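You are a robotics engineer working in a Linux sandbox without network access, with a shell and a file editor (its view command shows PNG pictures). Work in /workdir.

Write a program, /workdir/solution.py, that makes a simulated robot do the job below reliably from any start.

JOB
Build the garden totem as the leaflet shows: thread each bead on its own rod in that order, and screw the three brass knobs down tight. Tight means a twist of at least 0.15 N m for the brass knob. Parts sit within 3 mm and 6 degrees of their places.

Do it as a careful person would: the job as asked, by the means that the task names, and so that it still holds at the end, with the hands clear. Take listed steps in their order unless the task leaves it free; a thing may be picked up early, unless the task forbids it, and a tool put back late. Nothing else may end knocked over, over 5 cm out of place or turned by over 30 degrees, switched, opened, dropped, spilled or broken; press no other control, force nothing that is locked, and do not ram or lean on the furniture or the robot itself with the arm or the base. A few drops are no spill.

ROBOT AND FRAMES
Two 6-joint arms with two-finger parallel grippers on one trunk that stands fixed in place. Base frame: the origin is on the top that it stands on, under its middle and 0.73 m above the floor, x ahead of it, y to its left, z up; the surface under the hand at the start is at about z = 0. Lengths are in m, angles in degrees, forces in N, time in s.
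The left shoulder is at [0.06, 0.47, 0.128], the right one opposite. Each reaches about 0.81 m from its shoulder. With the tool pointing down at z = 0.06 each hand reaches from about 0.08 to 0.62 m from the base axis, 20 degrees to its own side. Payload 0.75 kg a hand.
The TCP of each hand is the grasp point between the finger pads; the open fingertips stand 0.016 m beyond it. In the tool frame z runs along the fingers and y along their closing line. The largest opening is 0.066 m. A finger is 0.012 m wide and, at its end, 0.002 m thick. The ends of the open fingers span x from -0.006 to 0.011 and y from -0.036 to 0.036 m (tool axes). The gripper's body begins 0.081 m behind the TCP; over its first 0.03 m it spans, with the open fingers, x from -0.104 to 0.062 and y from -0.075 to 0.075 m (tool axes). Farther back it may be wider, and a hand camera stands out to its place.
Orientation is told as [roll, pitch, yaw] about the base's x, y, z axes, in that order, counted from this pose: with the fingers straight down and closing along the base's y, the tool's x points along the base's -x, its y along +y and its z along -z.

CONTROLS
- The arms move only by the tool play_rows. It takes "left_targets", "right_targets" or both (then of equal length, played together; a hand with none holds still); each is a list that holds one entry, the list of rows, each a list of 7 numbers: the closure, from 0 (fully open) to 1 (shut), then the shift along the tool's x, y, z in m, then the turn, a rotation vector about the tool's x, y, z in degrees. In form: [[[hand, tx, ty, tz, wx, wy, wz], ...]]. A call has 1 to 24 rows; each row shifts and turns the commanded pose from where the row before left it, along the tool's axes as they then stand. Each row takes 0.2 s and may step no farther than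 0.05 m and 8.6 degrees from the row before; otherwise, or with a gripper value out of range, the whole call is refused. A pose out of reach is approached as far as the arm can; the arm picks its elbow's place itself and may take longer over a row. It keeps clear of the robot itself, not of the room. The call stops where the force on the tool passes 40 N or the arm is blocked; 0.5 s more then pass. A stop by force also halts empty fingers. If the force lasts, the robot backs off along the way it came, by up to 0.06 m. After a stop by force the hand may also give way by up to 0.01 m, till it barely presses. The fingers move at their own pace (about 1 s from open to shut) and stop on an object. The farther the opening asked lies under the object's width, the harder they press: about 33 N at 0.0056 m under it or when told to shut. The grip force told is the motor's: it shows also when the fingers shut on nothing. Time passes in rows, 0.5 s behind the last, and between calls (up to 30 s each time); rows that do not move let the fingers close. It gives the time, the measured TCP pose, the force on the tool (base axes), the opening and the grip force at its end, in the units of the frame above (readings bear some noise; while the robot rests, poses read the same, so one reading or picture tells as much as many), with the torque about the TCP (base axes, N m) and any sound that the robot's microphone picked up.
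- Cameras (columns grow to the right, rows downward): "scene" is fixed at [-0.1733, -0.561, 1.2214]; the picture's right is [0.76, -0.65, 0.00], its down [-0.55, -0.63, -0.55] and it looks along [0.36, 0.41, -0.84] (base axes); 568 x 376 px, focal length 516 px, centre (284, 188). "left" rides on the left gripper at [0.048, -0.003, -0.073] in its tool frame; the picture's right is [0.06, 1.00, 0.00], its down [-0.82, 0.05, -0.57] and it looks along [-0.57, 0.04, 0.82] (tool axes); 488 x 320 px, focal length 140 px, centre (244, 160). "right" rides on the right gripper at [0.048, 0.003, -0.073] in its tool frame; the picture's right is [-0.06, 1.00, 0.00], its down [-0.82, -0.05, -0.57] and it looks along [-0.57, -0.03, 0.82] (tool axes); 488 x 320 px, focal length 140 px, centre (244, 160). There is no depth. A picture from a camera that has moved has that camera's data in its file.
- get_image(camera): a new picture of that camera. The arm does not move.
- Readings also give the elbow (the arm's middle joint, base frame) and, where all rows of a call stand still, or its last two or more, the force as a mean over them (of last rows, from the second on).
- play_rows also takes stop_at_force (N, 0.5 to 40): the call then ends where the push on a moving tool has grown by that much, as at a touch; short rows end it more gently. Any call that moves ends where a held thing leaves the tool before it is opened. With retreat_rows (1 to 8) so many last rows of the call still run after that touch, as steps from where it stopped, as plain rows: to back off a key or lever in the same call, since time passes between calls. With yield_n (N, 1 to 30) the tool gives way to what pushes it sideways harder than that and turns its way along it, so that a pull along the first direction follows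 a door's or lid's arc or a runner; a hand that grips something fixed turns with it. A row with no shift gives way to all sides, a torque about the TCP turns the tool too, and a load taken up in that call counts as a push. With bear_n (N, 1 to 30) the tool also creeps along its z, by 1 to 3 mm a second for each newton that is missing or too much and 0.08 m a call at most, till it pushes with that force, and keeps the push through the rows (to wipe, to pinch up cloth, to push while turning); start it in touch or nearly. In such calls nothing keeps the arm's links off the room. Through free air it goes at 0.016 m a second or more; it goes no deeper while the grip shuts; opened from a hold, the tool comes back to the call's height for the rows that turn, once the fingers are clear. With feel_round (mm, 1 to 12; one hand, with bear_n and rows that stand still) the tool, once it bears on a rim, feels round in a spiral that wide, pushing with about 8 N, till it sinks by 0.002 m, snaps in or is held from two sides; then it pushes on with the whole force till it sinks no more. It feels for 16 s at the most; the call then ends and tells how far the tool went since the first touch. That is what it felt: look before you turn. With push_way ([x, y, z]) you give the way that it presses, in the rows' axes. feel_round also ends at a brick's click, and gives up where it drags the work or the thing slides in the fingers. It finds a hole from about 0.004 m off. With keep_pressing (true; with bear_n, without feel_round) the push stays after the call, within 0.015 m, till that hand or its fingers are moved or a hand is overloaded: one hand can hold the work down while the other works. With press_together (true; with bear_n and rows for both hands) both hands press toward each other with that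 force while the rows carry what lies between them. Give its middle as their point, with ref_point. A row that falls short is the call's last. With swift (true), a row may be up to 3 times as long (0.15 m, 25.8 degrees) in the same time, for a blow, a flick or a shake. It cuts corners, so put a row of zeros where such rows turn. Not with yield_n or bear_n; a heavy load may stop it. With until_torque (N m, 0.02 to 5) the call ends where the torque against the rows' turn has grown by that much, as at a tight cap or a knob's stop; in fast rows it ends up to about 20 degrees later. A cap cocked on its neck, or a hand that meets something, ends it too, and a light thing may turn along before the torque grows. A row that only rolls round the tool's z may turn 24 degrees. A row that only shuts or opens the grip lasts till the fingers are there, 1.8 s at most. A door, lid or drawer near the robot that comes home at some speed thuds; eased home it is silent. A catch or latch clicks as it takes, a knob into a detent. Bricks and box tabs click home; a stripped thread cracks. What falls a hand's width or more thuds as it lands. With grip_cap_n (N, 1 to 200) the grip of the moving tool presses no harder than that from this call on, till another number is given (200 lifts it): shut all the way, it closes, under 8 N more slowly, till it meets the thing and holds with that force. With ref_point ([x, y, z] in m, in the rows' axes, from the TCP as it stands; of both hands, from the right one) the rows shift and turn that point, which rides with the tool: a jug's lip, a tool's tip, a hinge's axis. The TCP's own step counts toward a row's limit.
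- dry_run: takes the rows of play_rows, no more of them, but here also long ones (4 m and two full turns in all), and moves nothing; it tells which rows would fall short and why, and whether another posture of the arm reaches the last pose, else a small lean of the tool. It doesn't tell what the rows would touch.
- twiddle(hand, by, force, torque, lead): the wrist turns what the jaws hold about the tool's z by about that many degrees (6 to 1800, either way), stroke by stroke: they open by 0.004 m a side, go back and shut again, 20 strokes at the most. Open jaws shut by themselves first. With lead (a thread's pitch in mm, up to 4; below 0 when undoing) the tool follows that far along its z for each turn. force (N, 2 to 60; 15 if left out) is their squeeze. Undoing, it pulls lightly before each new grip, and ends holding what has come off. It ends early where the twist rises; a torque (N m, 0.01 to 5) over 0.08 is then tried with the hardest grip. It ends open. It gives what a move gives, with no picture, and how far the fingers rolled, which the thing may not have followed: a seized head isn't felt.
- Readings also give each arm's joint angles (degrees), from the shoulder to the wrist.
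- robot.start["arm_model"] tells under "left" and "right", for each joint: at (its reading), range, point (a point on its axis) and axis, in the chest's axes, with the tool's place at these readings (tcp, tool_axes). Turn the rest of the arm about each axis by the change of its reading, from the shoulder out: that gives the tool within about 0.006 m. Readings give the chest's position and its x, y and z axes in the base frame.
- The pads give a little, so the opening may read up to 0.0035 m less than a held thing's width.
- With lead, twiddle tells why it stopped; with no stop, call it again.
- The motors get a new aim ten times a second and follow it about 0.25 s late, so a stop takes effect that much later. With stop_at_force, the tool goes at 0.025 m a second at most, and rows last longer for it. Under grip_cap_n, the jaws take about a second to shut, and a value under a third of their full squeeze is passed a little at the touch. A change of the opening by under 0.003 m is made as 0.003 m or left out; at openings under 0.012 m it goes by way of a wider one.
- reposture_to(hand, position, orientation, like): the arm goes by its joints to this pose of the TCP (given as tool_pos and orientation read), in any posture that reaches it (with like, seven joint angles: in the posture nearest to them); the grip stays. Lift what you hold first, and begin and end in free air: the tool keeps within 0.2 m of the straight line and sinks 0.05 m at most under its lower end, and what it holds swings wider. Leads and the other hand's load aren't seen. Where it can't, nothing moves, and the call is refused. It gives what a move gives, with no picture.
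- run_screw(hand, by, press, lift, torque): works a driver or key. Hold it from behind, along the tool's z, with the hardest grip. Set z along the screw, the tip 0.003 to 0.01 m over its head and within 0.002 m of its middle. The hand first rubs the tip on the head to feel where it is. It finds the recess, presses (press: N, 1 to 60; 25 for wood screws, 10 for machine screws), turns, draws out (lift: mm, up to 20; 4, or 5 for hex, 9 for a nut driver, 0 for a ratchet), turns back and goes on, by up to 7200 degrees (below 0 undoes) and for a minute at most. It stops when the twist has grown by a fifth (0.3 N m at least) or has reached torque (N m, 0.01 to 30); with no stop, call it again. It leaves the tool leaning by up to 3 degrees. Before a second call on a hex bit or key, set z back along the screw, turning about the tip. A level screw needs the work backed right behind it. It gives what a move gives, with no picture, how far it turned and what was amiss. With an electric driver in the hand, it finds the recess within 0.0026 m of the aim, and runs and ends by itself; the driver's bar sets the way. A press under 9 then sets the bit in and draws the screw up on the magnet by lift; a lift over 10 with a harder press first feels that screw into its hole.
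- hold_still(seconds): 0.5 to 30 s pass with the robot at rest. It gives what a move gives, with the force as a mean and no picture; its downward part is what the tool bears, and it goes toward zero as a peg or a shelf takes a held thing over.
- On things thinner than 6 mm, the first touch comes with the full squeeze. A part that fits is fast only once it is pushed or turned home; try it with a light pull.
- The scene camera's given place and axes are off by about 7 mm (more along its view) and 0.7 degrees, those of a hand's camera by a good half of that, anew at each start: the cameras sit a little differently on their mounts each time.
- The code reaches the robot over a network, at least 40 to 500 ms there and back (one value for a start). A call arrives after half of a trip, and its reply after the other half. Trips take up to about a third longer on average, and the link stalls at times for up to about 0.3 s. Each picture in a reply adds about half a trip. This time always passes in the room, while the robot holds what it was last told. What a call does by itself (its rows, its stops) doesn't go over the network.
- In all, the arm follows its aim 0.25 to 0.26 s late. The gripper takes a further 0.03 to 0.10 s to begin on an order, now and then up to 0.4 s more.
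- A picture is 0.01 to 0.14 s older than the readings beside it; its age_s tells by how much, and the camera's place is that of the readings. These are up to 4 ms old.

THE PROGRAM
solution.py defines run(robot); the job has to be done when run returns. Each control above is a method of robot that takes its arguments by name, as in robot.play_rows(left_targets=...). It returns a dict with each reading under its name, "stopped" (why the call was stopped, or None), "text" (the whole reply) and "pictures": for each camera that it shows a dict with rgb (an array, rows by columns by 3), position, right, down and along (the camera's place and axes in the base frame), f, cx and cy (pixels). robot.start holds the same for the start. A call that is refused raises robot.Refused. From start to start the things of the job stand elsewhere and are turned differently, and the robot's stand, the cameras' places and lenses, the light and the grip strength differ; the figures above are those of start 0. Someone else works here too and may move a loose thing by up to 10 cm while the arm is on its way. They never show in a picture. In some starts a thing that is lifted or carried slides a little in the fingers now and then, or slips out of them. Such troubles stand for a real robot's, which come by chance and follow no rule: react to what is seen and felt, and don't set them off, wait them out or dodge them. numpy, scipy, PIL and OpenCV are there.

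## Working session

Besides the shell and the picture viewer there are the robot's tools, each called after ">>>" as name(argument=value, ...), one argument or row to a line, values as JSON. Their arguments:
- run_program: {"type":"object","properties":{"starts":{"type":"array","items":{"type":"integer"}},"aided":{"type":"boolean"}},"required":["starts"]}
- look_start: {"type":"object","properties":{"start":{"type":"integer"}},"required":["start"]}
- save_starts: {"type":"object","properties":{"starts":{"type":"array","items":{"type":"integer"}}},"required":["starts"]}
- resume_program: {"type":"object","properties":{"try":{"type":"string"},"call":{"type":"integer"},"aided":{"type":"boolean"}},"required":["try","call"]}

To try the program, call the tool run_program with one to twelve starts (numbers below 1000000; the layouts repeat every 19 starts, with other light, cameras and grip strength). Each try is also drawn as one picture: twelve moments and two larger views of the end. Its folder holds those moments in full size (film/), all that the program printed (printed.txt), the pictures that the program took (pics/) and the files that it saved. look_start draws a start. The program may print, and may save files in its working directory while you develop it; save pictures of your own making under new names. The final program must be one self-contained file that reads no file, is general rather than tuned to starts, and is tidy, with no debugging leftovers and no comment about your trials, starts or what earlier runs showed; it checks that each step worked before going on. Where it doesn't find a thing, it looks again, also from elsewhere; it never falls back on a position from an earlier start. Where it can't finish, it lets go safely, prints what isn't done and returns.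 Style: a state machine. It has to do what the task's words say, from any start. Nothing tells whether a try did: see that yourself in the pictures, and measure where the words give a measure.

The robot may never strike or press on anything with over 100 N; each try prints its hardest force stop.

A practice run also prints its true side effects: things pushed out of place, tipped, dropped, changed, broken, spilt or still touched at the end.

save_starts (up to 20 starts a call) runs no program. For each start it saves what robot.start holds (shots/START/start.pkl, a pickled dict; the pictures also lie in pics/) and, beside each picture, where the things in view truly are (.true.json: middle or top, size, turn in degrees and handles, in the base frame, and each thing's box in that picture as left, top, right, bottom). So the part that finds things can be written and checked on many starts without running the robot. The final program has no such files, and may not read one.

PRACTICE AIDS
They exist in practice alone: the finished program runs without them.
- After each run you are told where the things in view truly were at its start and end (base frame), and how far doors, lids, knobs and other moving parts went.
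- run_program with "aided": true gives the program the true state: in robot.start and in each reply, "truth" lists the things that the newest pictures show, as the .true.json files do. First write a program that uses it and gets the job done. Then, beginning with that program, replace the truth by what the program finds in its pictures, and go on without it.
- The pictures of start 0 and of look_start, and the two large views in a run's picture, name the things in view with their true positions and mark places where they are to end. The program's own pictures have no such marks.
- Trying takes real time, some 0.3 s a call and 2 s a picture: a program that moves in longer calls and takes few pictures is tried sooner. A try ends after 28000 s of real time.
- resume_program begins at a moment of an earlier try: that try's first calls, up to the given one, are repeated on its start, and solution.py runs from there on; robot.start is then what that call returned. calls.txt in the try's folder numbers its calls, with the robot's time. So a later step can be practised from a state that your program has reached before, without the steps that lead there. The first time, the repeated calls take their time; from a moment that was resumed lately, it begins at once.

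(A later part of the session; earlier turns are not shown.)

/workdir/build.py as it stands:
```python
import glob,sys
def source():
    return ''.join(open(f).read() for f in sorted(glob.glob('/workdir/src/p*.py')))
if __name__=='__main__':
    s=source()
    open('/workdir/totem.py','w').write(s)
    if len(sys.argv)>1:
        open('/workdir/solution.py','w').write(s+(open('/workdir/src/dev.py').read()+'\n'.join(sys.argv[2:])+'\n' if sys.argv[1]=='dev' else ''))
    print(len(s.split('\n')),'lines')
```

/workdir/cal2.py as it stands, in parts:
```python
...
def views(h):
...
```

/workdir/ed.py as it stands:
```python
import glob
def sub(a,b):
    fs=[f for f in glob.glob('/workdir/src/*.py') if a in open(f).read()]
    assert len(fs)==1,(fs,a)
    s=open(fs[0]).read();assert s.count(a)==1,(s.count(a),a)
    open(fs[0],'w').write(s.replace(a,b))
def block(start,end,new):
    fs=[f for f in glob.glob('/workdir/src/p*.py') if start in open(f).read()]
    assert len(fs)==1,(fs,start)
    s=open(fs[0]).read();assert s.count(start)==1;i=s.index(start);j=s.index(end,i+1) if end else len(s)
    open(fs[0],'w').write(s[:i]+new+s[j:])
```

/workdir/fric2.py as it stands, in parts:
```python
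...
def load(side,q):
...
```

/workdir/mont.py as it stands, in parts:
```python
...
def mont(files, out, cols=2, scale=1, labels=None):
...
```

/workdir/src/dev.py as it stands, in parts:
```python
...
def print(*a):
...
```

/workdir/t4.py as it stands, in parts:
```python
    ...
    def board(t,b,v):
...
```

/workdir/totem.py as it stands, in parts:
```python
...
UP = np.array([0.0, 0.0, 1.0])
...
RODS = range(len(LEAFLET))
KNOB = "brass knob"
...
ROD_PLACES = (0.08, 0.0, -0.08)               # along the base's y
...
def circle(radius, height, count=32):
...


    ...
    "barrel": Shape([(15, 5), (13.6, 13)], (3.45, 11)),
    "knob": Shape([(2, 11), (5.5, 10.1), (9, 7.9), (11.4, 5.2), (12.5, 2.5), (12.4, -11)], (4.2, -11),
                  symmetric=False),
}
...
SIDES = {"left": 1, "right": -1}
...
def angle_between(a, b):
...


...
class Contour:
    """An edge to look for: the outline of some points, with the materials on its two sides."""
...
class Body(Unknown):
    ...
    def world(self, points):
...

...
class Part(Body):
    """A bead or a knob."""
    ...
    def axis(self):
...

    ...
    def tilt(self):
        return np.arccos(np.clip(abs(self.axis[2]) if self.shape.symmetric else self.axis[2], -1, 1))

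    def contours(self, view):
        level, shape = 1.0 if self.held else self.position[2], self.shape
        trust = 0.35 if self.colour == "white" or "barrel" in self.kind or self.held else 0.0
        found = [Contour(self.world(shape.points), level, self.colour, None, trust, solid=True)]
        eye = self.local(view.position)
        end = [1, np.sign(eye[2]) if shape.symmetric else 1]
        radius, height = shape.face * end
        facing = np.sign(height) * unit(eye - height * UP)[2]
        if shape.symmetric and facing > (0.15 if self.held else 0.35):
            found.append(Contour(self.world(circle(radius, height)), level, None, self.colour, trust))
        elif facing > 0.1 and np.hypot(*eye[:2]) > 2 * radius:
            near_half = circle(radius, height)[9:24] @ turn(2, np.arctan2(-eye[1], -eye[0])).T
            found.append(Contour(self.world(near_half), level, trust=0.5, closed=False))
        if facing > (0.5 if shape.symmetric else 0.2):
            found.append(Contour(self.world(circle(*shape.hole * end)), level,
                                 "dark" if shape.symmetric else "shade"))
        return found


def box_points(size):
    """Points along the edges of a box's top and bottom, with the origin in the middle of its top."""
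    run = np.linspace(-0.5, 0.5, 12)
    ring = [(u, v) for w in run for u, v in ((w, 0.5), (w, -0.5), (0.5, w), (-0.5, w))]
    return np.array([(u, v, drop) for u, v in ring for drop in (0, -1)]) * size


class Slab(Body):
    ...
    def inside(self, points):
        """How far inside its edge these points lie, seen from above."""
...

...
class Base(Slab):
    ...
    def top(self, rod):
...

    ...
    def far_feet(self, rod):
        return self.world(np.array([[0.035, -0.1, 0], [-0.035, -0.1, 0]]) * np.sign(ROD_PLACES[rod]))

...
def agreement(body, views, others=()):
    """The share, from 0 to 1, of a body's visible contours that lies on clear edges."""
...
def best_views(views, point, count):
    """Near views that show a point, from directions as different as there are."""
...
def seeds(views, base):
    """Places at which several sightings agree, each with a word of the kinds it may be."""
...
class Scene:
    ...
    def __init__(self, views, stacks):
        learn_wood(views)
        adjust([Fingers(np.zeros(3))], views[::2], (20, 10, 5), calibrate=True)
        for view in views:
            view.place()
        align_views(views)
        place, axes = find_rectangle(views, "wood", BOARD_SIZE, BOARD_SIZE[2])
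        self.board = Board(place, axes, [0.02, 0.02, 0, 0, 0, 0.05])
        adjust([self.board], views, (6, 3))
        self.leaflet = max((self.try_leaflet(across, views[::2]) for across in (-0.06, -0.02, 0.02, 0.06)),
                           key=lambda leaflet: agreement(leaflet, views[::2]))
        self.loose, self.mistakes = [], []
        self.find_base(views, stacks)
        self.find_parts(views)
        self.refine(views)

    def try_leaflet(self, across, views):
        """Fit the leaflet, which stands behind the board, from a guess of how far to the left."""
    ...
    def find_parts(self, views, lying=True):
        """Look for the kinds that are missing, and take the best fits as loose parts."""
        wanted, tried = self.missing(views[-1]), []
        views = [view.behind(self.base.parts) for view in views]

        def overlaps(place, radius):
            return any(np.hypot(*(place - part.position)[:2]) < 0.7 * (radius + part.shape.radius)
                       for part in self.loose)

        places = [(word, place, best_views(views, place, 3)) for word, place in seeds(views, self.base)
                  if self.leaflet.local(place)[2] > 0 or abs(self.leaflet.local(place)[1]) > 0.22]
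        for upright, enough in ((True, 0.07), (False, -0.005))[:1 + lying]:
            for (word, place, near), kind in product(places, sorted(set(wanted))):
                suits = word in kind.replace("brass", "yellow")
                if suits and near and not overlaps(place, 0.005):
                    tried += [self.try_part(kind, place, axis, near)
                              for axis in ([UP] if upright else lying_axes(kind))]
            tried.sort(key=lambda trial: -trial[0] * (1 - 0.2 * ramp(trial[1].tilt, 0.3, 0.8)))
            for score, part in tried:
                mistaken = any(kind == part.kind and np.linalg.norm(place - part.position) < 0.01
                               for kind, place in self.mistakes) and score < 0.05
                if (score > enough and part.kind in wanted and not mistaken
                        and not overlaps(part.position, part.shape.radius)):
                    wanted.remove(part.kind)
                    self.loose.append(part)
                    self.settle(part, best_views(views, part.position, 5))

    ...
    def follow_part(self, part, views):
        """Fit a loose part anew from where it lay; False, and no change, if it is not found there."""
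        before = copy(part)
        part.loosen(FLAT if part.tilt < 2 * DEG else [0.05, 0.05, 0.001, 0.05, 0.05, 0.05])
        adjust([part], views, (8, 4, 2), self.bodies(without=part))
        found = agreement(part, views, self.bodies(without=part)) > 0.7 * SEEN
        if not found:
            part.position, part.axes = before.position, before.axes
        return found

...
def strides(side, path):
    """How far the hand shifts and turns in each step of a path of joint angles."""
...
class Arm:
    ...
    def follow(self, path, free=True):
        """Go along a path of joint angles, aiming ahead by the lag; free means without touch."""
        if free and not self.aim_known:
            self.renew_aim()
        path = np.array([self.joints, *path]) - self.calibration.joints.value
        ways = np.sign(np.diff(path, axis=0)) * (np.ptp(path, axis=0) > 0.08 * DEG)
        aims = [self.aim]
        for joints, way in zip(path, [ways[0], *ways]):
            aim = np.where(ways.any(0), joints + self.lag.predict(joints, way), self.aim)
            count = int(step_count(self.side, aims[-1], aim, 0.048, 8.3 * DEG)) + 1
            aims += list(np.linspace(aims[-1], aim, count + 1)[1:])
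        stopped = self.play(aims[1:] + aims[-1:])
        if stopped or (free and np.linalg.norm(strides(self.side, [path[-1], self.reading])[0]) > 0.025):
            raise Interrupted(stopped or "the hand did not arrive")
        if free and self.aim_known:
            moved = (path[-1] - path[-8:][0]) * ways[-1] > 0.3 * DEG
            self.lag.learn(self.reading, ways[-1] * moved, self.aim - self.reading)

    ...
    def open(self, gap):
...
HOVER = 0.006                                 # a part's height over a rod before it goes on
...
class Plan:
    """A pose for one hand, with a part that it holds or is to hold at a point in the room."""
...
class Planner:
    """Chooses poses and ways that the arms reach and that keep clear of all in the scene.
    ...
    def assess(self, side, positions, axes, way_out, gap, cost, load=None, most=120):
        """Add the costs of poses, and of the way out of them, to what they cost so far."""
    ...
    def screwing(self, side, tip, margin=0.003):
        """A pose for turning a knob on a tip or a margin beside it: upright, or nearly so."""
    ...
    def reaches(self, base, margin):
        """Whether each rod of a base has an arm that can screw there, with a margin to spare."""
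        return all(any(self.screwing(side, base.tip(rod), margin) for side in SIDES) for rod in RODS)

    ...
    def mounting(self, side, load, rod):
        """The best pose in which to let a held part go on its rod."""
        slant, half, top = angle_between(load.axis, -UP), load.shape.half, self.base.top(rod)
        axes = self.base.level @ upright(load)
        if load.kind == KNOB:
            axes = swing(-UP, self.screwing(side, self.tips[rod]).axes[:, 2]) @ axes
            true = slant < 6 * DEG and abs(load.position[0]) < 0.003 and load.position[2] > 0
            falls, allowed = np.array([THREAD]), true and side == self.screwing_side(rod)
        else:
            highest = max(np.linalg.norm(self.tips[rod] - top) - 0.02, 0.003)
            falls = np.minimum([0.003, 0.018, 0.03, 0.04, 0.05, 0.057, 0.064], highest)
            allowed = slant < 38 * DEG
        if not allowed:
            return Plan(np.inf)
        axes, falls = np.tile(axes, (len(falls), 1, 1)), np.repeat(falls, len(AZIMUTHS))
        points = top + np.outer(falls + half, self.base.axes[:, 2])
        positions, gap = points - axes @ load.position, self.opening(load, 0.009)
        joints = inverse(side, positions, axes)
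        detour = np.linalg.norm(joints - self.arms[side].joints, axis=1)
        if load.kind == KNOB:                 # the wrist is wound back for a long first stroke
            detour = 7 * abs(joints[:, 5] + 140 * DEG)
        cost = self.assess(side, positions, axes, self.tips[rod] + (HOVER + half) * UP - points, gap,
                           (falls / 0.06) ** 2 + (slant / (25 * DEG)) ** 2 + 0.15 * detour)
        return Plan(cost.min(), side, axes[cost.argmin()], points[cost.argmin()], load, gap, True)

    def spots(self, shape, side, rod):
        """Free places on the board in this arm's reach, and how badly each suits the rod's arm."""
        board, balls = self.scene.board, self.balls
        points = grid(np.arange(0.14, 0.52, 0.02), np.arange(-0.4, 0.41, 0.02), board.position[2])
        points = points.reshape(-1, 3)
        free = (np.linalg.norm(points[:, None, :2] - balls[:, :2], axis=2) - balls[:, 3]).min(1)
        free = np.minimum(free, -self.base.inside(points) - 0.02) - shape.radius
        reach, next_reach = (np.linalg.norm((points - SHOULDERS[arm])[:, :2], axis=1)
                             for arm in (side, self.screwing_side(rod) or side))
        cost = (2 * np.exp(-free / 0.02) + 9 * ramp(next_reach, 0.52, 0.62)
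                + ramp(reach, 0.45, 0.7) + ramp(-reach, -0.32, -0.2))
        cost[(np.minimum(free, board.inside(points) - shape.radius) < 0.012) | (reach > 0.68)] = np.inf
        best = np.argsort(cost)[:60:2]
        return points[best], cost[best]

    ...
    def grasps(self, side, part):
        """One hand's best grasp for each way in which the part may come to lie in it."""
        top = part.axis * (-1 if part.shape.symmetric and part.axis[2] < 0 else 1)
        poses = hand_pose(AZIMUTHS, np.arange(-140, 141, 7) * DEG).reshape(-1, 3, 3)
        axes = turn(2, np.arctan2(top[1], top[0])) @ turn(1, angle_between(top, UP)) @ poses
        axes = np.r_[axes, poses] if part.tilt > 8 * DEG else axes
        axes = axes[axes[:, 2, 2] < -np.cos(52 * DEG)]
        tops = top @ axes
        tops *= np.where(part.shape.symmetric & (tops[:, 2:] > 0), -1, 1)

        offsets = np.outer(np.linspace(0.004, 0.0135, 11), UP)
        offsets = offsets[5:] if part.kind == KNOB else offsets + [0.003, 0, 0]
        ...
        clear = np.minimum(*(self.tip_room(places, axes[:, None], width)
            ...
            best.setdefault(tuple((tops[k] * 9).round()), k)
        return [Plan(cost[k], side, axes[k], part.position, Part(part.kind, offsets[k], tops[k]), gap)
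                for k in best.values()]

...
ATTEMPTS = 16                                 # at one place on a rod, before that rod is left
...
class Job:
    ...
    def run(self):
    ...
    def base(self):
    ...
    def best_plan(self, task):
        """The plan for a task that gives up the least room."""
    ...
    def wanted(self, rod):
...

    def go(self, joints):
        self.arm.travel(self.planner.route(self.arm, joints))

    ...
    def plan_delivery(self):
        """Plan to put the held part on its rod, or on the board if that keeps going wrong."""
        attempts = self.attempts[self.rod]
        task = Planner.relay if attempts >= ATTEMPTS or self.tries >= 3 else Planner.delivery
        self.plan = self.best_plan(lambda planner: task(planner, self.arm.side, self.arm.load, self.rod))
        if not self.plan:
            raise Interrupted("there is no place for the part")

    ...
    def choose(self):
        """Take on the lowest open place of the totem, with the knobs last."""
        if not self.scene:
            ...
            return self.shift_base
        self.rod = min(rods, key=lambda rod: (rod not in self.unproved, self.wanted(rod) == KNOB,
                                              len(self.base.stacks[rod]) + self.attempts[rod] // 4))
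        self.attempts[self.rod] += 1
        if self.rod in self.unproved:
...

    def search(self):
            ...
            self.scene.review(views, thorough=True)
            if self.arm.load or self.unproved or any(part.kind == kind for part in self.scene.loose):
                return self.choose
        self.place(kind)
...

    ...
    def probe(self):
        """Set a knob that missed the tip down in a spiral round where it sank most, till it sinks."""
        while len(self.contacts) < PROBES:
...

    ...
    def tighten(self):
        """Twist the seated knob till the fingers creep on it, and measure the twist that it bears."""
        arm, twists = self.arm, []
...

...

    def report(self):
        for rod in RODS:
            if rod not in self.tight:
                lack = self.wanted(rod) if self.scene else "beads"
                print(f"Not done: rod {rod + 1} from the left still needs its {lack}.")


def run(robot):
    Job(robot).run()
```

```bash
cd /workdir && cat > ed5.py <<'E'
from ed import *
sub('''(12.5, 2.5), (12.4, -11)], (4.2, -11),
                  symmetric=False),''','''(12.5, 2.5), (12.4, -11)],
                  (4.2, -11), symmetric=False),''')
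sub('''        return np.arccos(np.clip(abs(self.axis[2]) if self.shape.symmetric else self.axis[2], -1, 1))''',
'''        tilt = angle_between(self.axis, UP)
        return min(tilt, np.pi - tilt) if self.shape.symmetric else tilt''')
sub('''            found.append(Contour(self.world(circle(radius, height)), level, None, self.colour, trust))''',
'''            face = self.world(circle(radius, height))
            found.append(Contour(face, level, None, self.colour, trust))''')
sub('''"""Points along the edges of a box's top and bottom, with the origin in the middle of its top."""''','''"""Points along the edges of a box's top and bottom, counted from the middle of its top."""''')
sub('''        return self.world(np.array([[0.035, -0.1, 0], [-0.035, -0.1, 0]]) * np.sign(ROD_PLACES[rod]))''',
'''        feet = np.array([[0.035, -0.1, 0], [-0.035, -0.1, 0]])
        return self.world(feet * np.sign(ROD_PLACES[rod]))''')
sub('''        self.leaflet = max((self.try_leaflet(across, views[::2]) for across in (-0.06, -0.02, 0.02, 0.06)),
                           key=lambda leaflet: agreement(leaflet, views[::2]))''',
'''        leaflets = [self.try_leaflet(across, views[::2]) for across in (-0.06, -0.02, 0.02, 0.06)]
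        self.leaflet = max(leaflets, key=lambda leaflet: agreement(leaflet, views[::2]))''')
sub('''        places = [(word, place, best_views(views, place, 3)) for word, place in seeds(views, self.base)
''','''        places = [(word, place, best_views(views, place, 3))
                  for word, place in seeds(views, self.base)
''')
sub('''"""Fit a loose part anew from where it lay; False, and no change, if it is not found there."""''','''"""Fit a loose part anew from where it lay; False, and no change, if it is not there."""''')
sub('''        if stopped or (free and np.linalg.norm(strides(self.side, [path[-1], self.reading])[0]) > 0.025):
''','''        short = np.linalg.norm(strides(self.side, [path[-1], self.reading])[0])
        if stopped or (free and short > 0.025):
''')
sub('''        return all(any(self.screwing(side, base.tip(rod), margin) for side in SIDES) for rod in RODS)''',
'''        return all(any(self.screwing(side, tip, margin) for side in SIDES)
                   for tip in map(base.tip, RODS))''')
sub('''        cost = self.assess(side, positions, axes, self.tips[rod] + (HOVER + half) * UP - points, gap,
''','''        way_out = self.tips[rod] + (HOVER + half) * UP - points
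        cost = self.assess(side, positions, axes, way_out, gap,
''')
sub('''        cost[(np.minimum(free, board.inside(points) - shape.radius) < 0.012) | (reach > 0.68)] = np.inf
''','''        cramped = np.minimum(free, board.inside(points) - shape.radius) < 0.012
        cost[cramped | (reach > 0.68)] = np.inf
''')
sub('''        return [Plan(cost[k], side, axes[k], part.position, Part(part.kind, offsets[k], tops[k]), gap)
                for k in best.values()]''','''        loads = {k: Part(part.kind, offsets[k], tops[k]) for k in best.values()}
        return [Plan(cost[k], side, axes[k], part.position, load, gap) for k, load in loads.items()]''')
sub('''        attempts = self.attempts[self.rod]
        task = Planner.relay if attempts >= ATTEMPTS or self.tries >= 3 else Planner.delivery
        self.plan = self.best_plan(lambda planner: task(planner, self.arm.side, self.arm.load, self.rod))
''','''        arm, attempts = self.arm, self.attempts[self.rod]
        task = Planner.relay if attempts >= ATTEMPTS or self.tries >= 3 else Planner.delivery
        self.plan = self.best_plan(lambda planner: task(planner, arm.side, arm.load, self.rod))
''')
sub('''            if self.arm.load or self.unproved or any(part.kind == kind for part in self.scene.loose):
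''','''            if self.arm.load or self.unproved or kind in (part.kind for part in self.scene.loose):
''')
sub('''"""Set a knob that missed the tip down in a spiral round where it sank most, till it sinks."""''','''"""Set a knob that missed the tip down here and there, round the place where it sank most."""''')
sub('''"""Twist the seated knob till the fingers creep on it, and measure the twist that it bears."""''','''"""Twist the seated knob till the fingers creep on it, and measure the twist it bears."""''')
block('''    def report(self):''','''def run(robot):''','''    def report(self):
        for rod in sorted(set(RODS) - self.tight):
            if not self.scene:
                lack = "was not found"
            elif KNOB in self.base.stacks[rod]:
                lack = "has a knob that is not known to be tight"
            else:
                lack = f"lacks all from the {self.wanted(rod)} on"
            print(f"Not done: rod {rod + 1} from the left {lack}.")


''')
E
python ed5.py; python build.py; grep -nE '^.{101,}$' src/p*.py; ls; ls shots | head -50; cat shots/0/*scene*.true.json 2>/dev/null | head -c 1500
```

```text
2081 lines
src/p6_job.py:407:        """Set a knob that missed the tip down here and there, round the place where it sank most."""
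a.txt
all7.out
all7.sh
b.txt
build.py
cal1.py
cal2.py
cal3.pkl
cal3.py
col.py
crops.py
data.py
dev.py
e1.py
e10.py
e11.py
e2.py
e3.py
e4.py
e5.py
e6.py
e7.py
e8.py
e9.py
ed.py
ed1.py
ed2.py
ed3.py
ed4.py
ed5.py
exp1.py
exp10.py
exp11.py
exp12.py
exp2.py
exp3.py
exp4.py
exp5.py
exp6.py
exp7.py
exp8.py
exp9.py
fric.py
fric2.py
fric3.py
gt
gt.py
lib0.py
lib1.py
lib2.py
m.png
m2.png
mont.py
pics
plotj.py
resume.py
rp.py
runs
shape.py
shots
solution.py
src
src_old1
src_old2
src_old3
start0
t1.py
t10.py
t11.py
t12.py
t13.py
t14.py
t15.py
t16.py
t17.py
t2.py
t3.py
t4.py
t5.py
t6.py
t7.py
t8.py
t9.py
tm.py
totem.py
trace.txt
u1.py
u2.py
u3.py
u4.py
u5.py
u6.py
u7.py
u8.py
u9.py
v
v1.py
v2.py
v3.py
w1.py
w2.py
w3.py
w4.py
w5.out
w5.py
w6.py
w7.py
x1.txt
x2.txt
x3.txt
x4.txt
x5.txt
x6.txt
x7.txt
x8.txt
x9.txt
0
1
10
11
12
13
14
15
16
17
18
2
3
4
5
6
7
8
9
```

```bash
cd /workdir && python - <<'E'
from ed import *
sub('''"""Set a knob that missed the tip down here and there, round the place where it sank most."""''','''"""Set a knob that missed the tip down here and there, round where it has sunk most."""''')
E
ls shots/4 shots/4/pics 2>/dev/null; ls pics | head -5; python - <<'E'
import pickle,glob,numpy as np,cv2
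from mont import mont
ims=[];ls=[]
for n in (0,4,5,6,9,10,11,12,13,14,15,16,17,18):
    st=pickle.load(open(f'/workdir/shots/{n}/start.pkl','rb'))
    best=None
    for c in ('left','right'):
        p=st['pictures'][c];ims.append(None) if False else None
    p=st['pictures']['scene'];A=np.stack([p['right'],p['down'],p['along']],1)
    q=(np.array([0.58,0,0.12])-p['position'])@A;u=np.array([p['cx'],p['cy']])+p['f']*q[:2]/q[2]
    x,y=int(u[0]),int(u[1]);im=np.pad(p['rgb'],((100,100),(100,100),(0,0)))[y+100-75:y+100+75,x+100-100:x+100+100]
    ims.append(np.ascontiguousarray(im));ls.append(n)
mont(ims,'m.png',5,1.6,ls)
E
```

```text
shots/4:
pics
start.pkl

shots/4/pics:
000_left.json
000_left.png
000_left.true.json
000_right.json
000_right.png
000_right.true.json
000_scene.json
000_scene.png
000_scene.true.json
```

View /workdir/m.png

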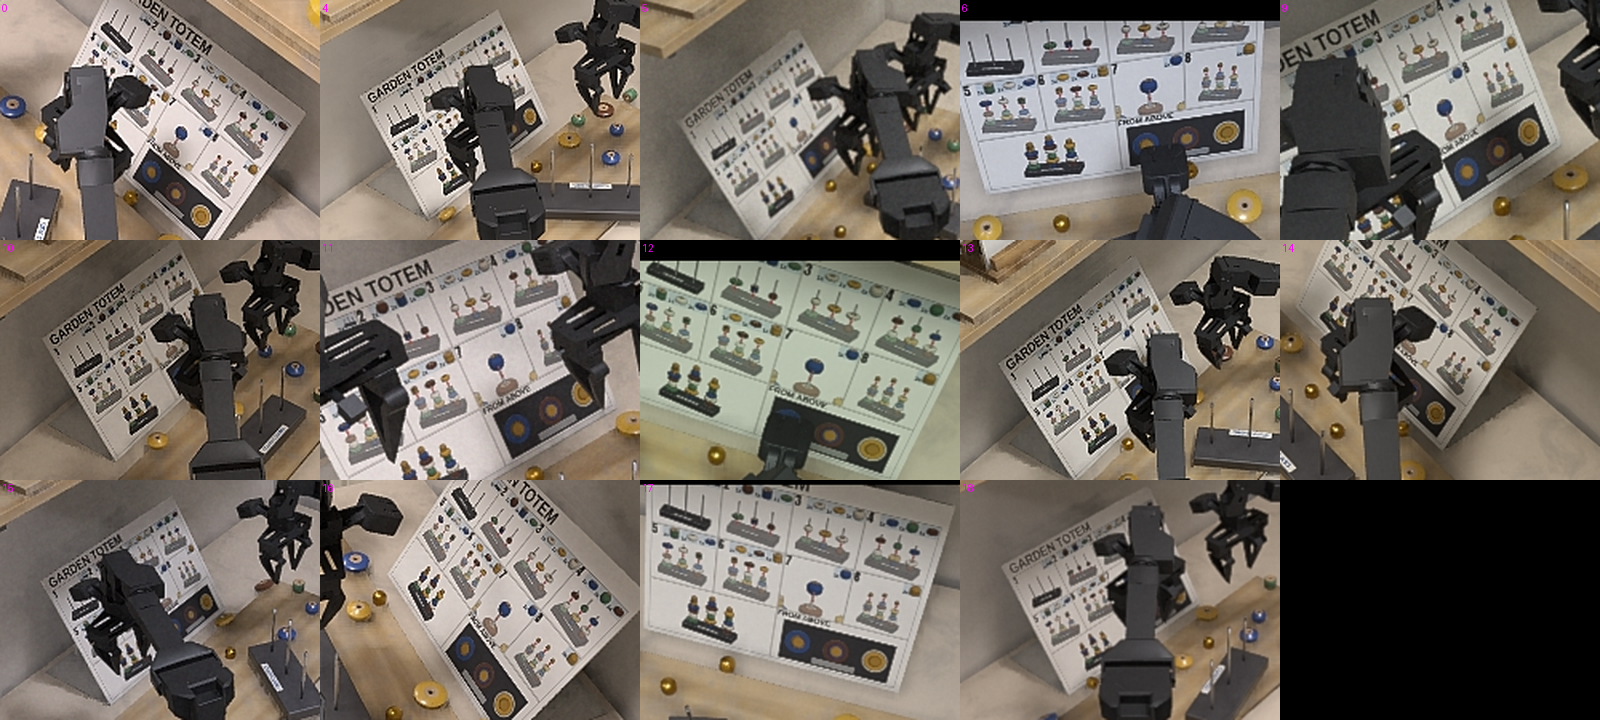

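```bash
cd /workdir && python - <<'E'
from ed import *
sub('''        self.rod = min(rods, key=lambda rod: (rod not in self.unproved, self.wanted(rod) == KNOB,
                                              len(self.base.stacks[rod]) + self.attempts[rod] // 4))
''','''        self.rod = min(rods, key=self.turn_of)
''')
sub('''    def go(self, joints):''','''    def turn_of(self, rod):
        """Rods are served layer by layer, with the knobs last; one that keeps failing waits."""
        layer = len(self.base.stacks[rod]) + max(self.attempts[rod] - ATTEMPTS // 2, 0) / 2
        return rod not in self.unproved, self.wanted(rod) == KNOB, layer

    def go(self, joints):''')
sub('''"""Take on the lowest open place of the totem, with the knobs last."""''','''"""Take on the next open place of the totem."""''')
E
python build.py dev
```

```text
2085 lines
```

>>> run_program(
  starts=[61],
)

```text
start 61: the program ran to its end; ended at 2172 s after 1047 calls; force stops 0; side effects: none; picture: runs/046_start61/film.png
truly, at the start (base frame, m): totem base middle [0.275, -0.01, 0.101], turned 35.0 degrees; disc bead middle [0.305, 0.356, 0.021], turned -1.0 degrees; round bead middle [0.29, -0.345, 0.026], turned -178.0 degrees; tapered bead middle [0.23, -0.287, 0.024], turned -17.0 degrees; disc bead middle [0.339, 0.188, 0.021], turned -107.0 degrees; barrel bead middle [0.181, 0.296, 0.015], turned -90.0 degrees; barrel bead middle [0.287, 0.293, 0.025], turned 154.0 degrees; disc bead middle [0.44, -0.155, 0.021], turned 90.0 degrees; round bead middle [0.465, -0.223, 0.026], turned 103.0 degrees; tapered bead middle [0.228, 0.359, 0.024], turned -114.0 degrees; disc bead middle [0.444, -0.298, 0.021], turned -169.0 degrees; round bead middle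 [0.371, -0.249, 0.026], turned -46.0 degrees; round bead middle [0.35, 0.267, 0.026], turned 90.0 degrees; disc bead middle [0.445, 0.352, 0.021], turned 19.0 degrees; tapered bead middle [0.325, -0.159, 0.024], turned 165.0 degrees; barrel bead middle [0.429, -0.394, 0.015], turned -1.0 degrees
truly, at the end (base frame, m): totem base middle [0.278, -0.014, 0.101], turned 28.0 degrees; disc bead middle [0.207, -0.053, 0.05], turned 36.0 degrees; round bead middle [0.207, -0.052, 0.073], turned -145.0 degrees; tapered bead middle [0.207, -0.053, 0.098], turned -13.0 degrees; disc bead middle [0.208, -0.053, 0.118], turned -167.0 degrees; barrel bead middle [0.207, -0.053, 0.14], turned 97.0 degrees; barrel bead middle [0.278, -0.014, 0.055], turned 64.0 degrees; disc bead middle [0.278, -0.014, 0.076], turned -177.0 degrees; round bead middle [0.278, -0.015, 0.099], turned 170.0 degrees; tapered bead middle [0.278, -0.015, 0.124], turned -157.0 degrees; disc bead middle [0.278, -0.015, 0.144], turned 160.0 degrees; round bead middle [0.278, -0.015, 0.167], turned -89.0 degrees; round bead middle [0.347, 0.024, 0.056], turned 22.0 degrees; disc bead middle [0.348, 0.023, 0.078], turned -112.0 degrees; tapered bead middle [0.347, 0.024, 0.098], turned 171.0 degrees; barrel bead middle [0.347, 0.024, 0.123], turned -166.0 degrees
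t140 p25     ! 139.7 [] stopped in row 7 (left hand): the held thing left the tool; the commanded pose is now the measured one
t140 p25 aim: stopped in row 7 (left hand): the held thing left the tool; the commanded pose is now the measured one
t230 p41 approach: there is no clear way
t694 p81     ! 694.5 [] stopped in row 7 (left hand): the held thing left the tool; the commanded pose is now the measured one
t694 p81 aim: stopped in row 7 (left hand): the held thing left the tool; the commanded pose is now the measured one
t919 p111     ! 918.7 [] stopped in row 9 (left hand): the held thing left the tool; the commanded pose is now the measured one
t919 p111 put_down: stopped in row 9 (left hand): the held thing left the tool; the commanded pose is now the measured one
t1818 p199     ! 1817.6 [] stopped in row 9 (right hand): the held thing left the tool; the commanded pose is now the measured one
t1818 p199 put_down: stopped in row 9 (right hand): the held thing left the tool; the commanded pose is now the measured one
t2172 p227 END t2172 c1049 p227 cpu80 {0, 1, 2} [6, 7, 6] grip 33.6
```

>>> run_program(
  starts=[62],
)

```text
start 62: the program ran to its end; ended at 1893 s after 921 calls; force stops 0; side effects: none; picture: runs/047_start62/film.png
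truly, at the start (base frame, m): totem base middle [0.269, 0.019, 0.1], turned 175.0 degrees; disc bead middle [0.35, 0.349, 0.021], turned 90.0 degrees; round bead middle [0.214, -0.357, 0.026], turned -123.0 degrees; tapered bead middle [0.276, -0.39, 0.012], turned 2.0 degrees; disc bead middle [0.472, 0.314, 0.021], turned 168.0 degrees; barrel bead middle [0.193, 0.111, 0.018], turned -73.0 degrees; barrel bead middle [0.266, 0.237, 0.025], turned 102.0 degrees; disc bead middle [0.46, -0.126, 0.021], turned -88.0 degrees; round bead middle [0.292, -0.216, 0.026], turned -59.0 degrees; tapered bead middle [0.282, 0.339, 0.024], turned -60.0 degrees; disc bead middle [0.44, -0.237, 0.021], turned 90.0 degrees; round bead middle [0.35, -0.237, 0.026], turned 90.0 degrees; round bead middle [0.344, 0.238, 0.026], turned -53.0 degrees; disc bead middle [0.2, 0.399, 0.016], turned 104.0 degrees; tapered bead middle [0.245, -0.09, 0.024], turned 11.0 degrees; barrel bead middle [0.426, -0.331, 0.025], turned 160.0 degrees
truly, at the end (base frame, m): totem base middle [0.263, 0.026, 0.1], turned 175.0 degrees; disc bead middle [0.342, 0.02, 0.05], turned 54.0 degrees; round bead middle [0.342, 0.019, 0.073], turned 110.0 degrees; tapered bead middle [0.342, 0.019, 0.098], turned -70.0 degrees; disc bead middle [0.342, 0.019, 0.118], turned -37.0 degrees; barrel bead middle [0.342, 0.02, 0.14], turned 99.0 degrees; disc bead middle [0.263, 0.026, 0.075], turned -108.0 degrees; round bead middle [0.262, 0.026, 0.098], turned -35.0 degrees; tapered bead middle [0.262, 0.027, 0.123], turned -74.0 degrees; disc bead middle [0.261, 0.026, 0.143], turned 122.0 degrees; round bead middle [0.261, 0.027, 0.166], turned 102.0 degrees; disc bead middle [0.183, 0.032, 0.076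], turned -21.0 degrees; tapered bead middle [0.183, 0.033, 0.096], turned -18.0 degrees; barrel bead middle [0.182, 0.033, 0.121], turned -148.0 degrees; tapered bead middle [0.182, 0.033, 0.145], turned 123.0 degrees; brass knob middle [0.342, 0.02, 0.163], turned -179.0 degrees
t1570 p155 regrip: the knob does not show on its rod
t1893 p178 END t1893 c923 p178 cpu70 {0, 1, 2} [6, 7, 6] grip 24.9
```

```bash
cd /workdir; ls -ld --time-style=full-iso runs/04[6-7]*/{solution.py,trace.txt,film.png}
```

```text
-rw-r--r-- 1 agent agent 1484751 1970-01-01 00:00:00.000000000 +0000 runs/046_start61/film.png
-rw-r--r-- 1 agent agent  108022 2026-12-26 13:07:27.073403894 +0000 runs/046_start61/solution.py
-rw-r--r-- 1 agent agent   41969 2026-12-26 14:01:05.233234105 +0000 runs/046_start61/trace.txt
-rw-r--r-- 1 agent agent 1447639 1970-01-01 00:00:00.000000000 +0000 runs/047_start62/film.png
-rw-r--r-- 1 agent agent  108022 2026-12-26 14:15:56.967464545 +0000 runs/047_start62/solution.py
-rw-r--r-- 1 agent agent   38294 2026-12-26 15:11:09.021911284 +0000 runs/047_start62/trace.txt
```

View /workdir/runs/046_start61/film.png

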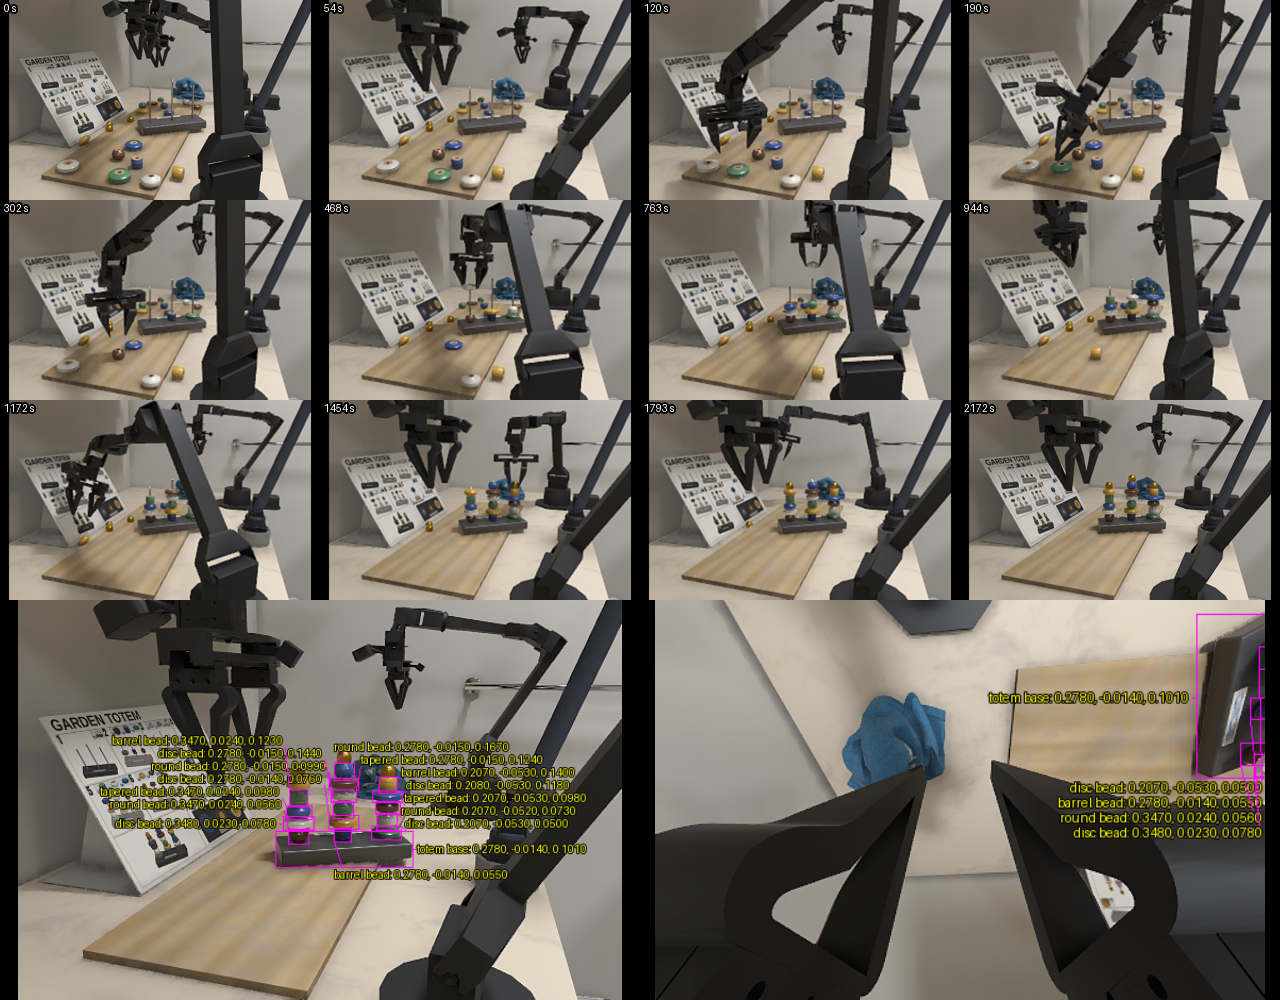

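```bash
cd /workdir && ls -l --time-style=full-iso runs/03[67]*/{solution.py,trace.txt} | cut -c24-; cat tm.py; python tm.py 046_start61; python tm.py 047_start62; grep -h -A8 "^tighten" runs/04[67]*/trace.txt | grep -E "^tighten|twist" | awk '/^tighten/{printf "\n%s %s:",$2,$7;next}{printf " %s",$6}'
```

```text
t 104244 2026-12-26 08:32:01.271962045 +0000 runs/036_start40/solution.py
t  36554 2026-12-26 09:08:37.030888141 +0000 runs/036_start40/trace.txt
t 104244 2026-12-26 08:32:01.041156050 +0000 runs/036_start41/solution.py
t  51728 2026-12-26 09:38:36.281709146 +0000 runs/036_start41/trace.txt
t 105794 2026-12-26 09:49:09.786728279 +0000 runs/037_start46/solution.py
t  60174 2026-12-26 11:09:16.730563015 +0000 runs/037_start46/trace.txt
t 105794 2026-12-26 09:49:06.222344029 +0000 runs/037_start64/solution.py
t  35951 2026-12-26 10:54:23.515441835 +0000 runs/037_start64/trace.txt
import re,sys,collections
for run in sys.argv[1:]:
    rows=[(m[1],int(m[2]),int(m[3]),int(m[4])) for l in open(f'runs/{run}/trace.txt') if (m:=re.match(r'(\w+) t(\d+) c(\d+) p(\d+)',l))]
    T=collections.defaultdict(lambda:[0,0,0,0])
    for a,b in zip(rows,rows[1:]):
        t=T[a[0]];t[0]+=1;t[1]+=b[1]-a[1];t[2]+=b[2]-a[2];t[3]+=b[3]-a[3]
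    print(run,{k:tuple(v) for k,v in T.items()})
046_start61 {'survey': (1, 91, 48, 20), 'approach': (30, 295, 112, 29), 'examine': (18, 192, 100, 36), 'grasp': (28, 277, 104, 0), 'inspect': (28, 0, 28, 28), 'aim': (21, 124, 46, 19), 'recover': (5, 15, 10, 0), 'search': (5, 186, 102, 46), 'thread': (19, 197, 90, 0), 'release': (16, 128, 48, 0), 'verify': (16, 32, 32, 16), 'put_down': (7, 96, 31, 5), 'catch_thread': (3, 30, 11, 1), 'regrip': (27, 317, 191, 27), 'screw': (21, 135, 42, 0), 'tighten': (6, 51, 51, 0), 'finish': (1, 6, 3, 0)}
047_start62 {'survey': (1, 93, 48, 20), 'approach': (26, 241, 97, 26), 'grasp': (24, 249, 99, 0), 'inspect': (24, 0, 24, 24), 'aim': (20, 120, 45, 20), 'thread': (19, 202, 95, 0), 'release': (16, 129, 48, 0), 'verify': (17, 59, 41, 19), 'put_down': (5, 83, 28, 5), 'examine': (12, 115, 66, 24), 'search': (1, 39, 21, 10), 'catch_thread': (3, 31, 11, 1), 'regrip': (29, 331, 200, 29), 'screw': (22, 139, 44, 0), 'tighten': (6, 53, 51, 0), 'recover': (1, 4, 2, 0), 'finish': (1, 5, 3, 0)}

t1538 0: 0.16 0.17 0.13 0.19 0.15 0.15 0.19
t1556 0: 0.20 0.22 0.23 0.21 0.20 0.13 0.22
t1761 2: 0.13 0.14 0.19 0.18 0.15 0.26 0.23
t2124 1: 0.14 0.08 0.11 0.15 0.13 0.16 0.20
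t2140 1: 0.18 0.15 0.14 0.19 0.13 0.14 0.18
t2157 1: 0.19 0.16 0.15 0.23 0.15 0.21 0.25
t1310 0: 0.19 0.15 0.21 0.21 0.19 0.16 0.11
t1328 0: 0.20 0.20 0.26 0.24 0.13 0.20 0.22
t1561 2: 0.11 0.15 0.13 0.20 0.20 0.15 0.15
t1620 2: 0.17 0.18 0.24 0.24 0.28 0.29 0.24
t1867 1: 0.17 0.12 0.12 0.19 0.16 0.14 0.21
t1878 1: 0.18 0.23 0.23 0.17 0.14 0.15 0.22
```

```bash
cd /workdir && for d in runs/036_start40 runs/036_start41 runs/037_start64 runs/037_start46 runs/046_start61 runs/047_start62; do echo $d; stat -c '%n birth %w mod %y' $d/trace.txt $d/log.pkl | cut -c1-140; grep -h END $d/trace.txt; done; ls runs | tr '\n' ' '; nproc; uptime
```

```text
runs/036_start40
runs/036_start40/trace.txt birth 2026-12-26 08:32:02.062986715 +0000 mod 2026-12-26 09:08:37.030888141 +0000
runs/036_start40/log.pkl birth 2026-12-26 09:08:37.030888141 +0000 mod 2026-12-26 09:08:37.037195746 +0000
END t1884 c966 p196 cpu80 {0, 1, 2} [6, 7, 6] grip 32.7
runs/036_start41
runs/036_start41/trace.txt birth 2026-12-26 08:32:02.866986679 +0000 mod 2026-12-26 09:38:36.281709146 +0000
runs/036_start41/log.pkl birth 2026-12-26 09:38:36.281709146 +0000 mod 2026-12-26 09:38:36.285972868 +0000
END t2927 c1159 p241 cpu136 {1, 2} [5, 7, 6] grip 29.8
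runs/037_start64
runs/037_start64/trace.txt birth 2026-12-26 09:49:07.366778998 +0000 mod 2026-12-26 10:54:23.515441835 +0000
runs/037_start64/log.pkl birth 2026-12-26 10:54:23.515441835 +0000 mod 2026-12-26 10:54:23.521875389 +0000
END t1891 c937 p172 cpu94 {0, 1, 2} [6, 7, 6] grip 28.7
runs/037_start46
runs/037_start46/trace.txt birth 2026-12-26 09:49:10.782778844 +0000 mod 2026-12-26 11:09:16.730563015 +0000
runs/037_start46/log.pkl birth 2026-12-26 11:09:16.730563015 +0000 mod 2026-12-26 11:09:16.735113902 +0000
END t2657 c1171 p239 cpu120 {0, 1} [6, 7, 5] grip 33.6
runs/046_start61
runs/046_start61/trace.txt birth 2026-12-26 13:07:28.002244554 +0000 mod 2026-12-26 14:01:05.233234105 +0000
runs/046_start61/log.pkl birth 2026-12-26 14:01:05.233234105 +0000 mod 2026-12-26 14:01:05.234100071 +0000
END t2172 c1049 p227 cpu80 {0, 1, 2} [6, 7, 6] grip 33.6
runs/047_start62
runs/047_start62/trace.txt birth 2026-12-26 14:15:58.090059974 +0000 mod 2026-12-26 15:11:09.021911284 +0000
runs/047_start62/log.pkl birth 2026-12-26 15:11:09.025911284 +0000 mod 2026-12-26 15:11:09.027075479 +0000
END t1893 c923 p178 cpu70 {0, 1, 2} [6, 7, 6] grip 24.9
002_start3 003_start3 004_start3 005_start3 006_start3 007_start3 008_start19 008_start20 008_start21 008_start22 009_start19 009_start23 009_start24 009_start25 009_start26 009_start27 009_start28 009_start29 009_start30 009_start31 009_start32 009_start33 010_start34 010_start35 010_start36 010_start37 011_start3 012_start19 012_start27 012_start36 013_start3 014_start3 015_start3 016_start3 017_start3 018_start3 019_start26 020_start26 021_start27 022_start3 023_start0 023_start1 023_start3 024_start11 024_start7 025_start11 025_start7 026_start11 026_start7 027_start1 027_start7 028_start1 029_start1 030_start7 031_start39 031_start45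 032_start39 033_start39 034_start39 035_start39 036_start40 036_start41 037_start46 037_start64 038_start46 039_start46 040_start46 041_start46 042_start46 043_start46 044_start46 045_start46 046_start61 047_start62 2
 15:16:03 up 13:19,  0 users,  load average: 0.04, 0.02, 0.00
```

View /workdir/runs/047_start62/film.png

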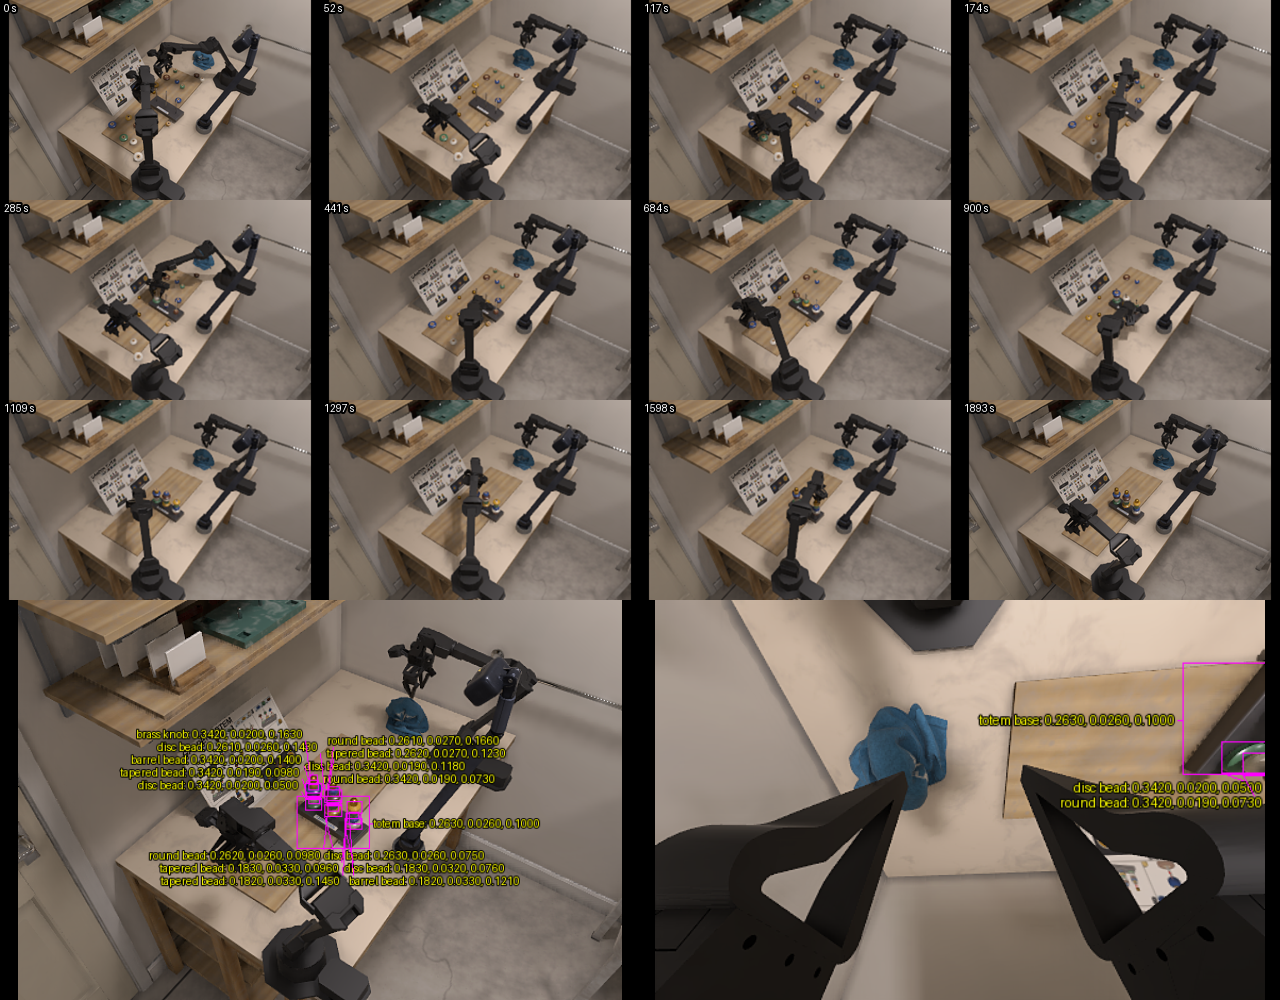

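```bash
cd /workdir && for d in runs/009_*; do echo -n "$d "; for f in $d/solution.py $(ls -t $d/*.pkl 2>/dev/null| head -1); do stat -c '%w' $f | cut -c12-19; done | tr '\n' ' '; echo; done; grep -B3 -A22 "no clear way" runs/046_start61/trace.txt | cut -c1-140 | head -40; grep -B12 -A16 "does not show on" runs/047_start62/trace.txt | cut -c1-140
```

```text
runs/009_start19 02:23:57 
runs/009_start23 02:24:42 02:25:58 
runs/009_start24 02:23:57 02:25:02 
runs/009_start25 02:24:16 02:25:23 
runs/009_start26 02:23:57 02:25:10 
runs/009_start27 02:24:14 
runs/009_start28 02:23:57 02:25:10 
runs/009_start29 02:24:13 02:25:27 
runs/009_start30 02:24:15 02:25:28 
runs/009_start31 02:24:51 02:26:01 
runs/009_start32 02:24:47 02:26:15 
runs/009_start33 02:24:45 02:26:07 
     topmost 0.82 [-0.1 -0.2 1.3]
approach t230 c112 p41 cpu25 rod 1 blue barrel #1
     best_plan left cost 1.6 lean 0 slant 0 rod False at [285.8 296.6 25. ] gap 48
approach: there is no clear way
recover t230 c112 p41 cpu25 rod 1 blue barrel #1
examine t236 c114 p41 cpu25 rod 1 blue barrel #2
     recognise True 0.41 [283.9 295.2 25.5] tilt 0
approach t247 c120 p43 cpu26 rod 1 blue barrel #2
     best_plan left cost 1.8 lean 0 slant 0 rod False at [283.9 295.2 25.5] gap 48
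     follow_part True 0.39 [ 1.8 0.7 -0.1] at [285.7 295.9 25.4]
grasp t259 c124 p44 cpu26 rod 1 blue barrel #2
     move [0.8 0.3 0.2]
     centre [0.8 0.3 0.2]
     move [ 0.2 0.6 -1.1]
inspect t268 c127 p44 cpu26 rod 1 blue barrel #2
     fit_load 0.39 [ 3.6 -0.1 4.5] tilt 0 (was [ 2.3 -0.  4.5] 0) gap 28.8
     best_plan left cost 1.7 lean 0 slant 0 rod True at [274.6 -7.3 119.7] gap 39
aim t268 c128 p45 cpu26 rod 1 blue barrel #2
     fit_load 0.34 [ 4.4 -0.1 7.7] tilt 0 (was [ 3.6 -0.1 4.5] 0) gap 28.8
     follow_base True 0.62 [1.1 1. 0. ] [-0.1  0.7  0.8]
     follow_rod True 0.41 [ 0.3 -0.2 0. ] tip [277.7 -6.7 190.3]
     best_plan left cost 1.5 lean 0 slant 0 rod True at [276.8 -6.8 111.5] gap 39
thread t273 c130 p46 cpu27 rod 1 blue barrel #2
     move [-0.3 0.5 -1.1]
     centre [-0.3 0.5 4.9]
     move [-0.4 0.4 0.7]
     topmost 0.42 [-0.1 0.2 0.5]
     centre [-0.4 0.2 -0.9]
tighten t1561 c737 p154 cpu65 rod 2 brass knob #2
     roll 3 -> -148 twist 0.11 gap 24.4
     roll 3 -> -145 twist 0.15 gap 24.4
     roll 3 -> -142 twist 0.13 gap 24.4
     roll 3 -> -139 twist 0.20 gap 24.4
     roll 3 -> -136 twist 0.20 gap 24.4
     roll 3 -> -133 twist 0.15 gap 24.4
     roll 3 -> -130 twist 0.15 gap 24.4
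regrip t1569 c745 p154 cpu65 rod 2 brass knob #2
     topmost 0.20 None
regrip: the knob does not show on its rod
recover t1570 c747 p155 cpu65 rod 2 brass knob #2
verify t1574 c749 p155 cpu65 rod 2 brass knob #3
     follow_base True 0.58 [ 0.7 -1.8 1. ] [-0.1 -0.9 -2.2]
     topmost 0.58 None
     follow_base True 0.53 [-0.3 -0.9 -1.1] [ 0.1 -0.4  0.2]
     topmost 0.40 [ 0.1 0.3 -0.4]
regrip t1585 c755 p157 cpu65 rod 2 brass knob #3
     topmost 0.36 [-0.8 1.3 0. ]
     move [-0.7 0.2 0.5]
     centre [ 0.2 -0. -2.8]
screw t1597 c763 p158 cpu65 rod 2 brass knob #3
    ! 1598.2 [] stopped in row 2 (left hand): the torque grew by the amount asked; the commanded pose is now the measured one
     roll 300 -> -146 twist -0.20 gap 24.1
regrip t1599 c765 p158 cpu65 rod 2 brass knob #3
     topmost 0.29 [-0.5 -0.6 -0. ]
     move [-0.8 0.2 2.7]
```

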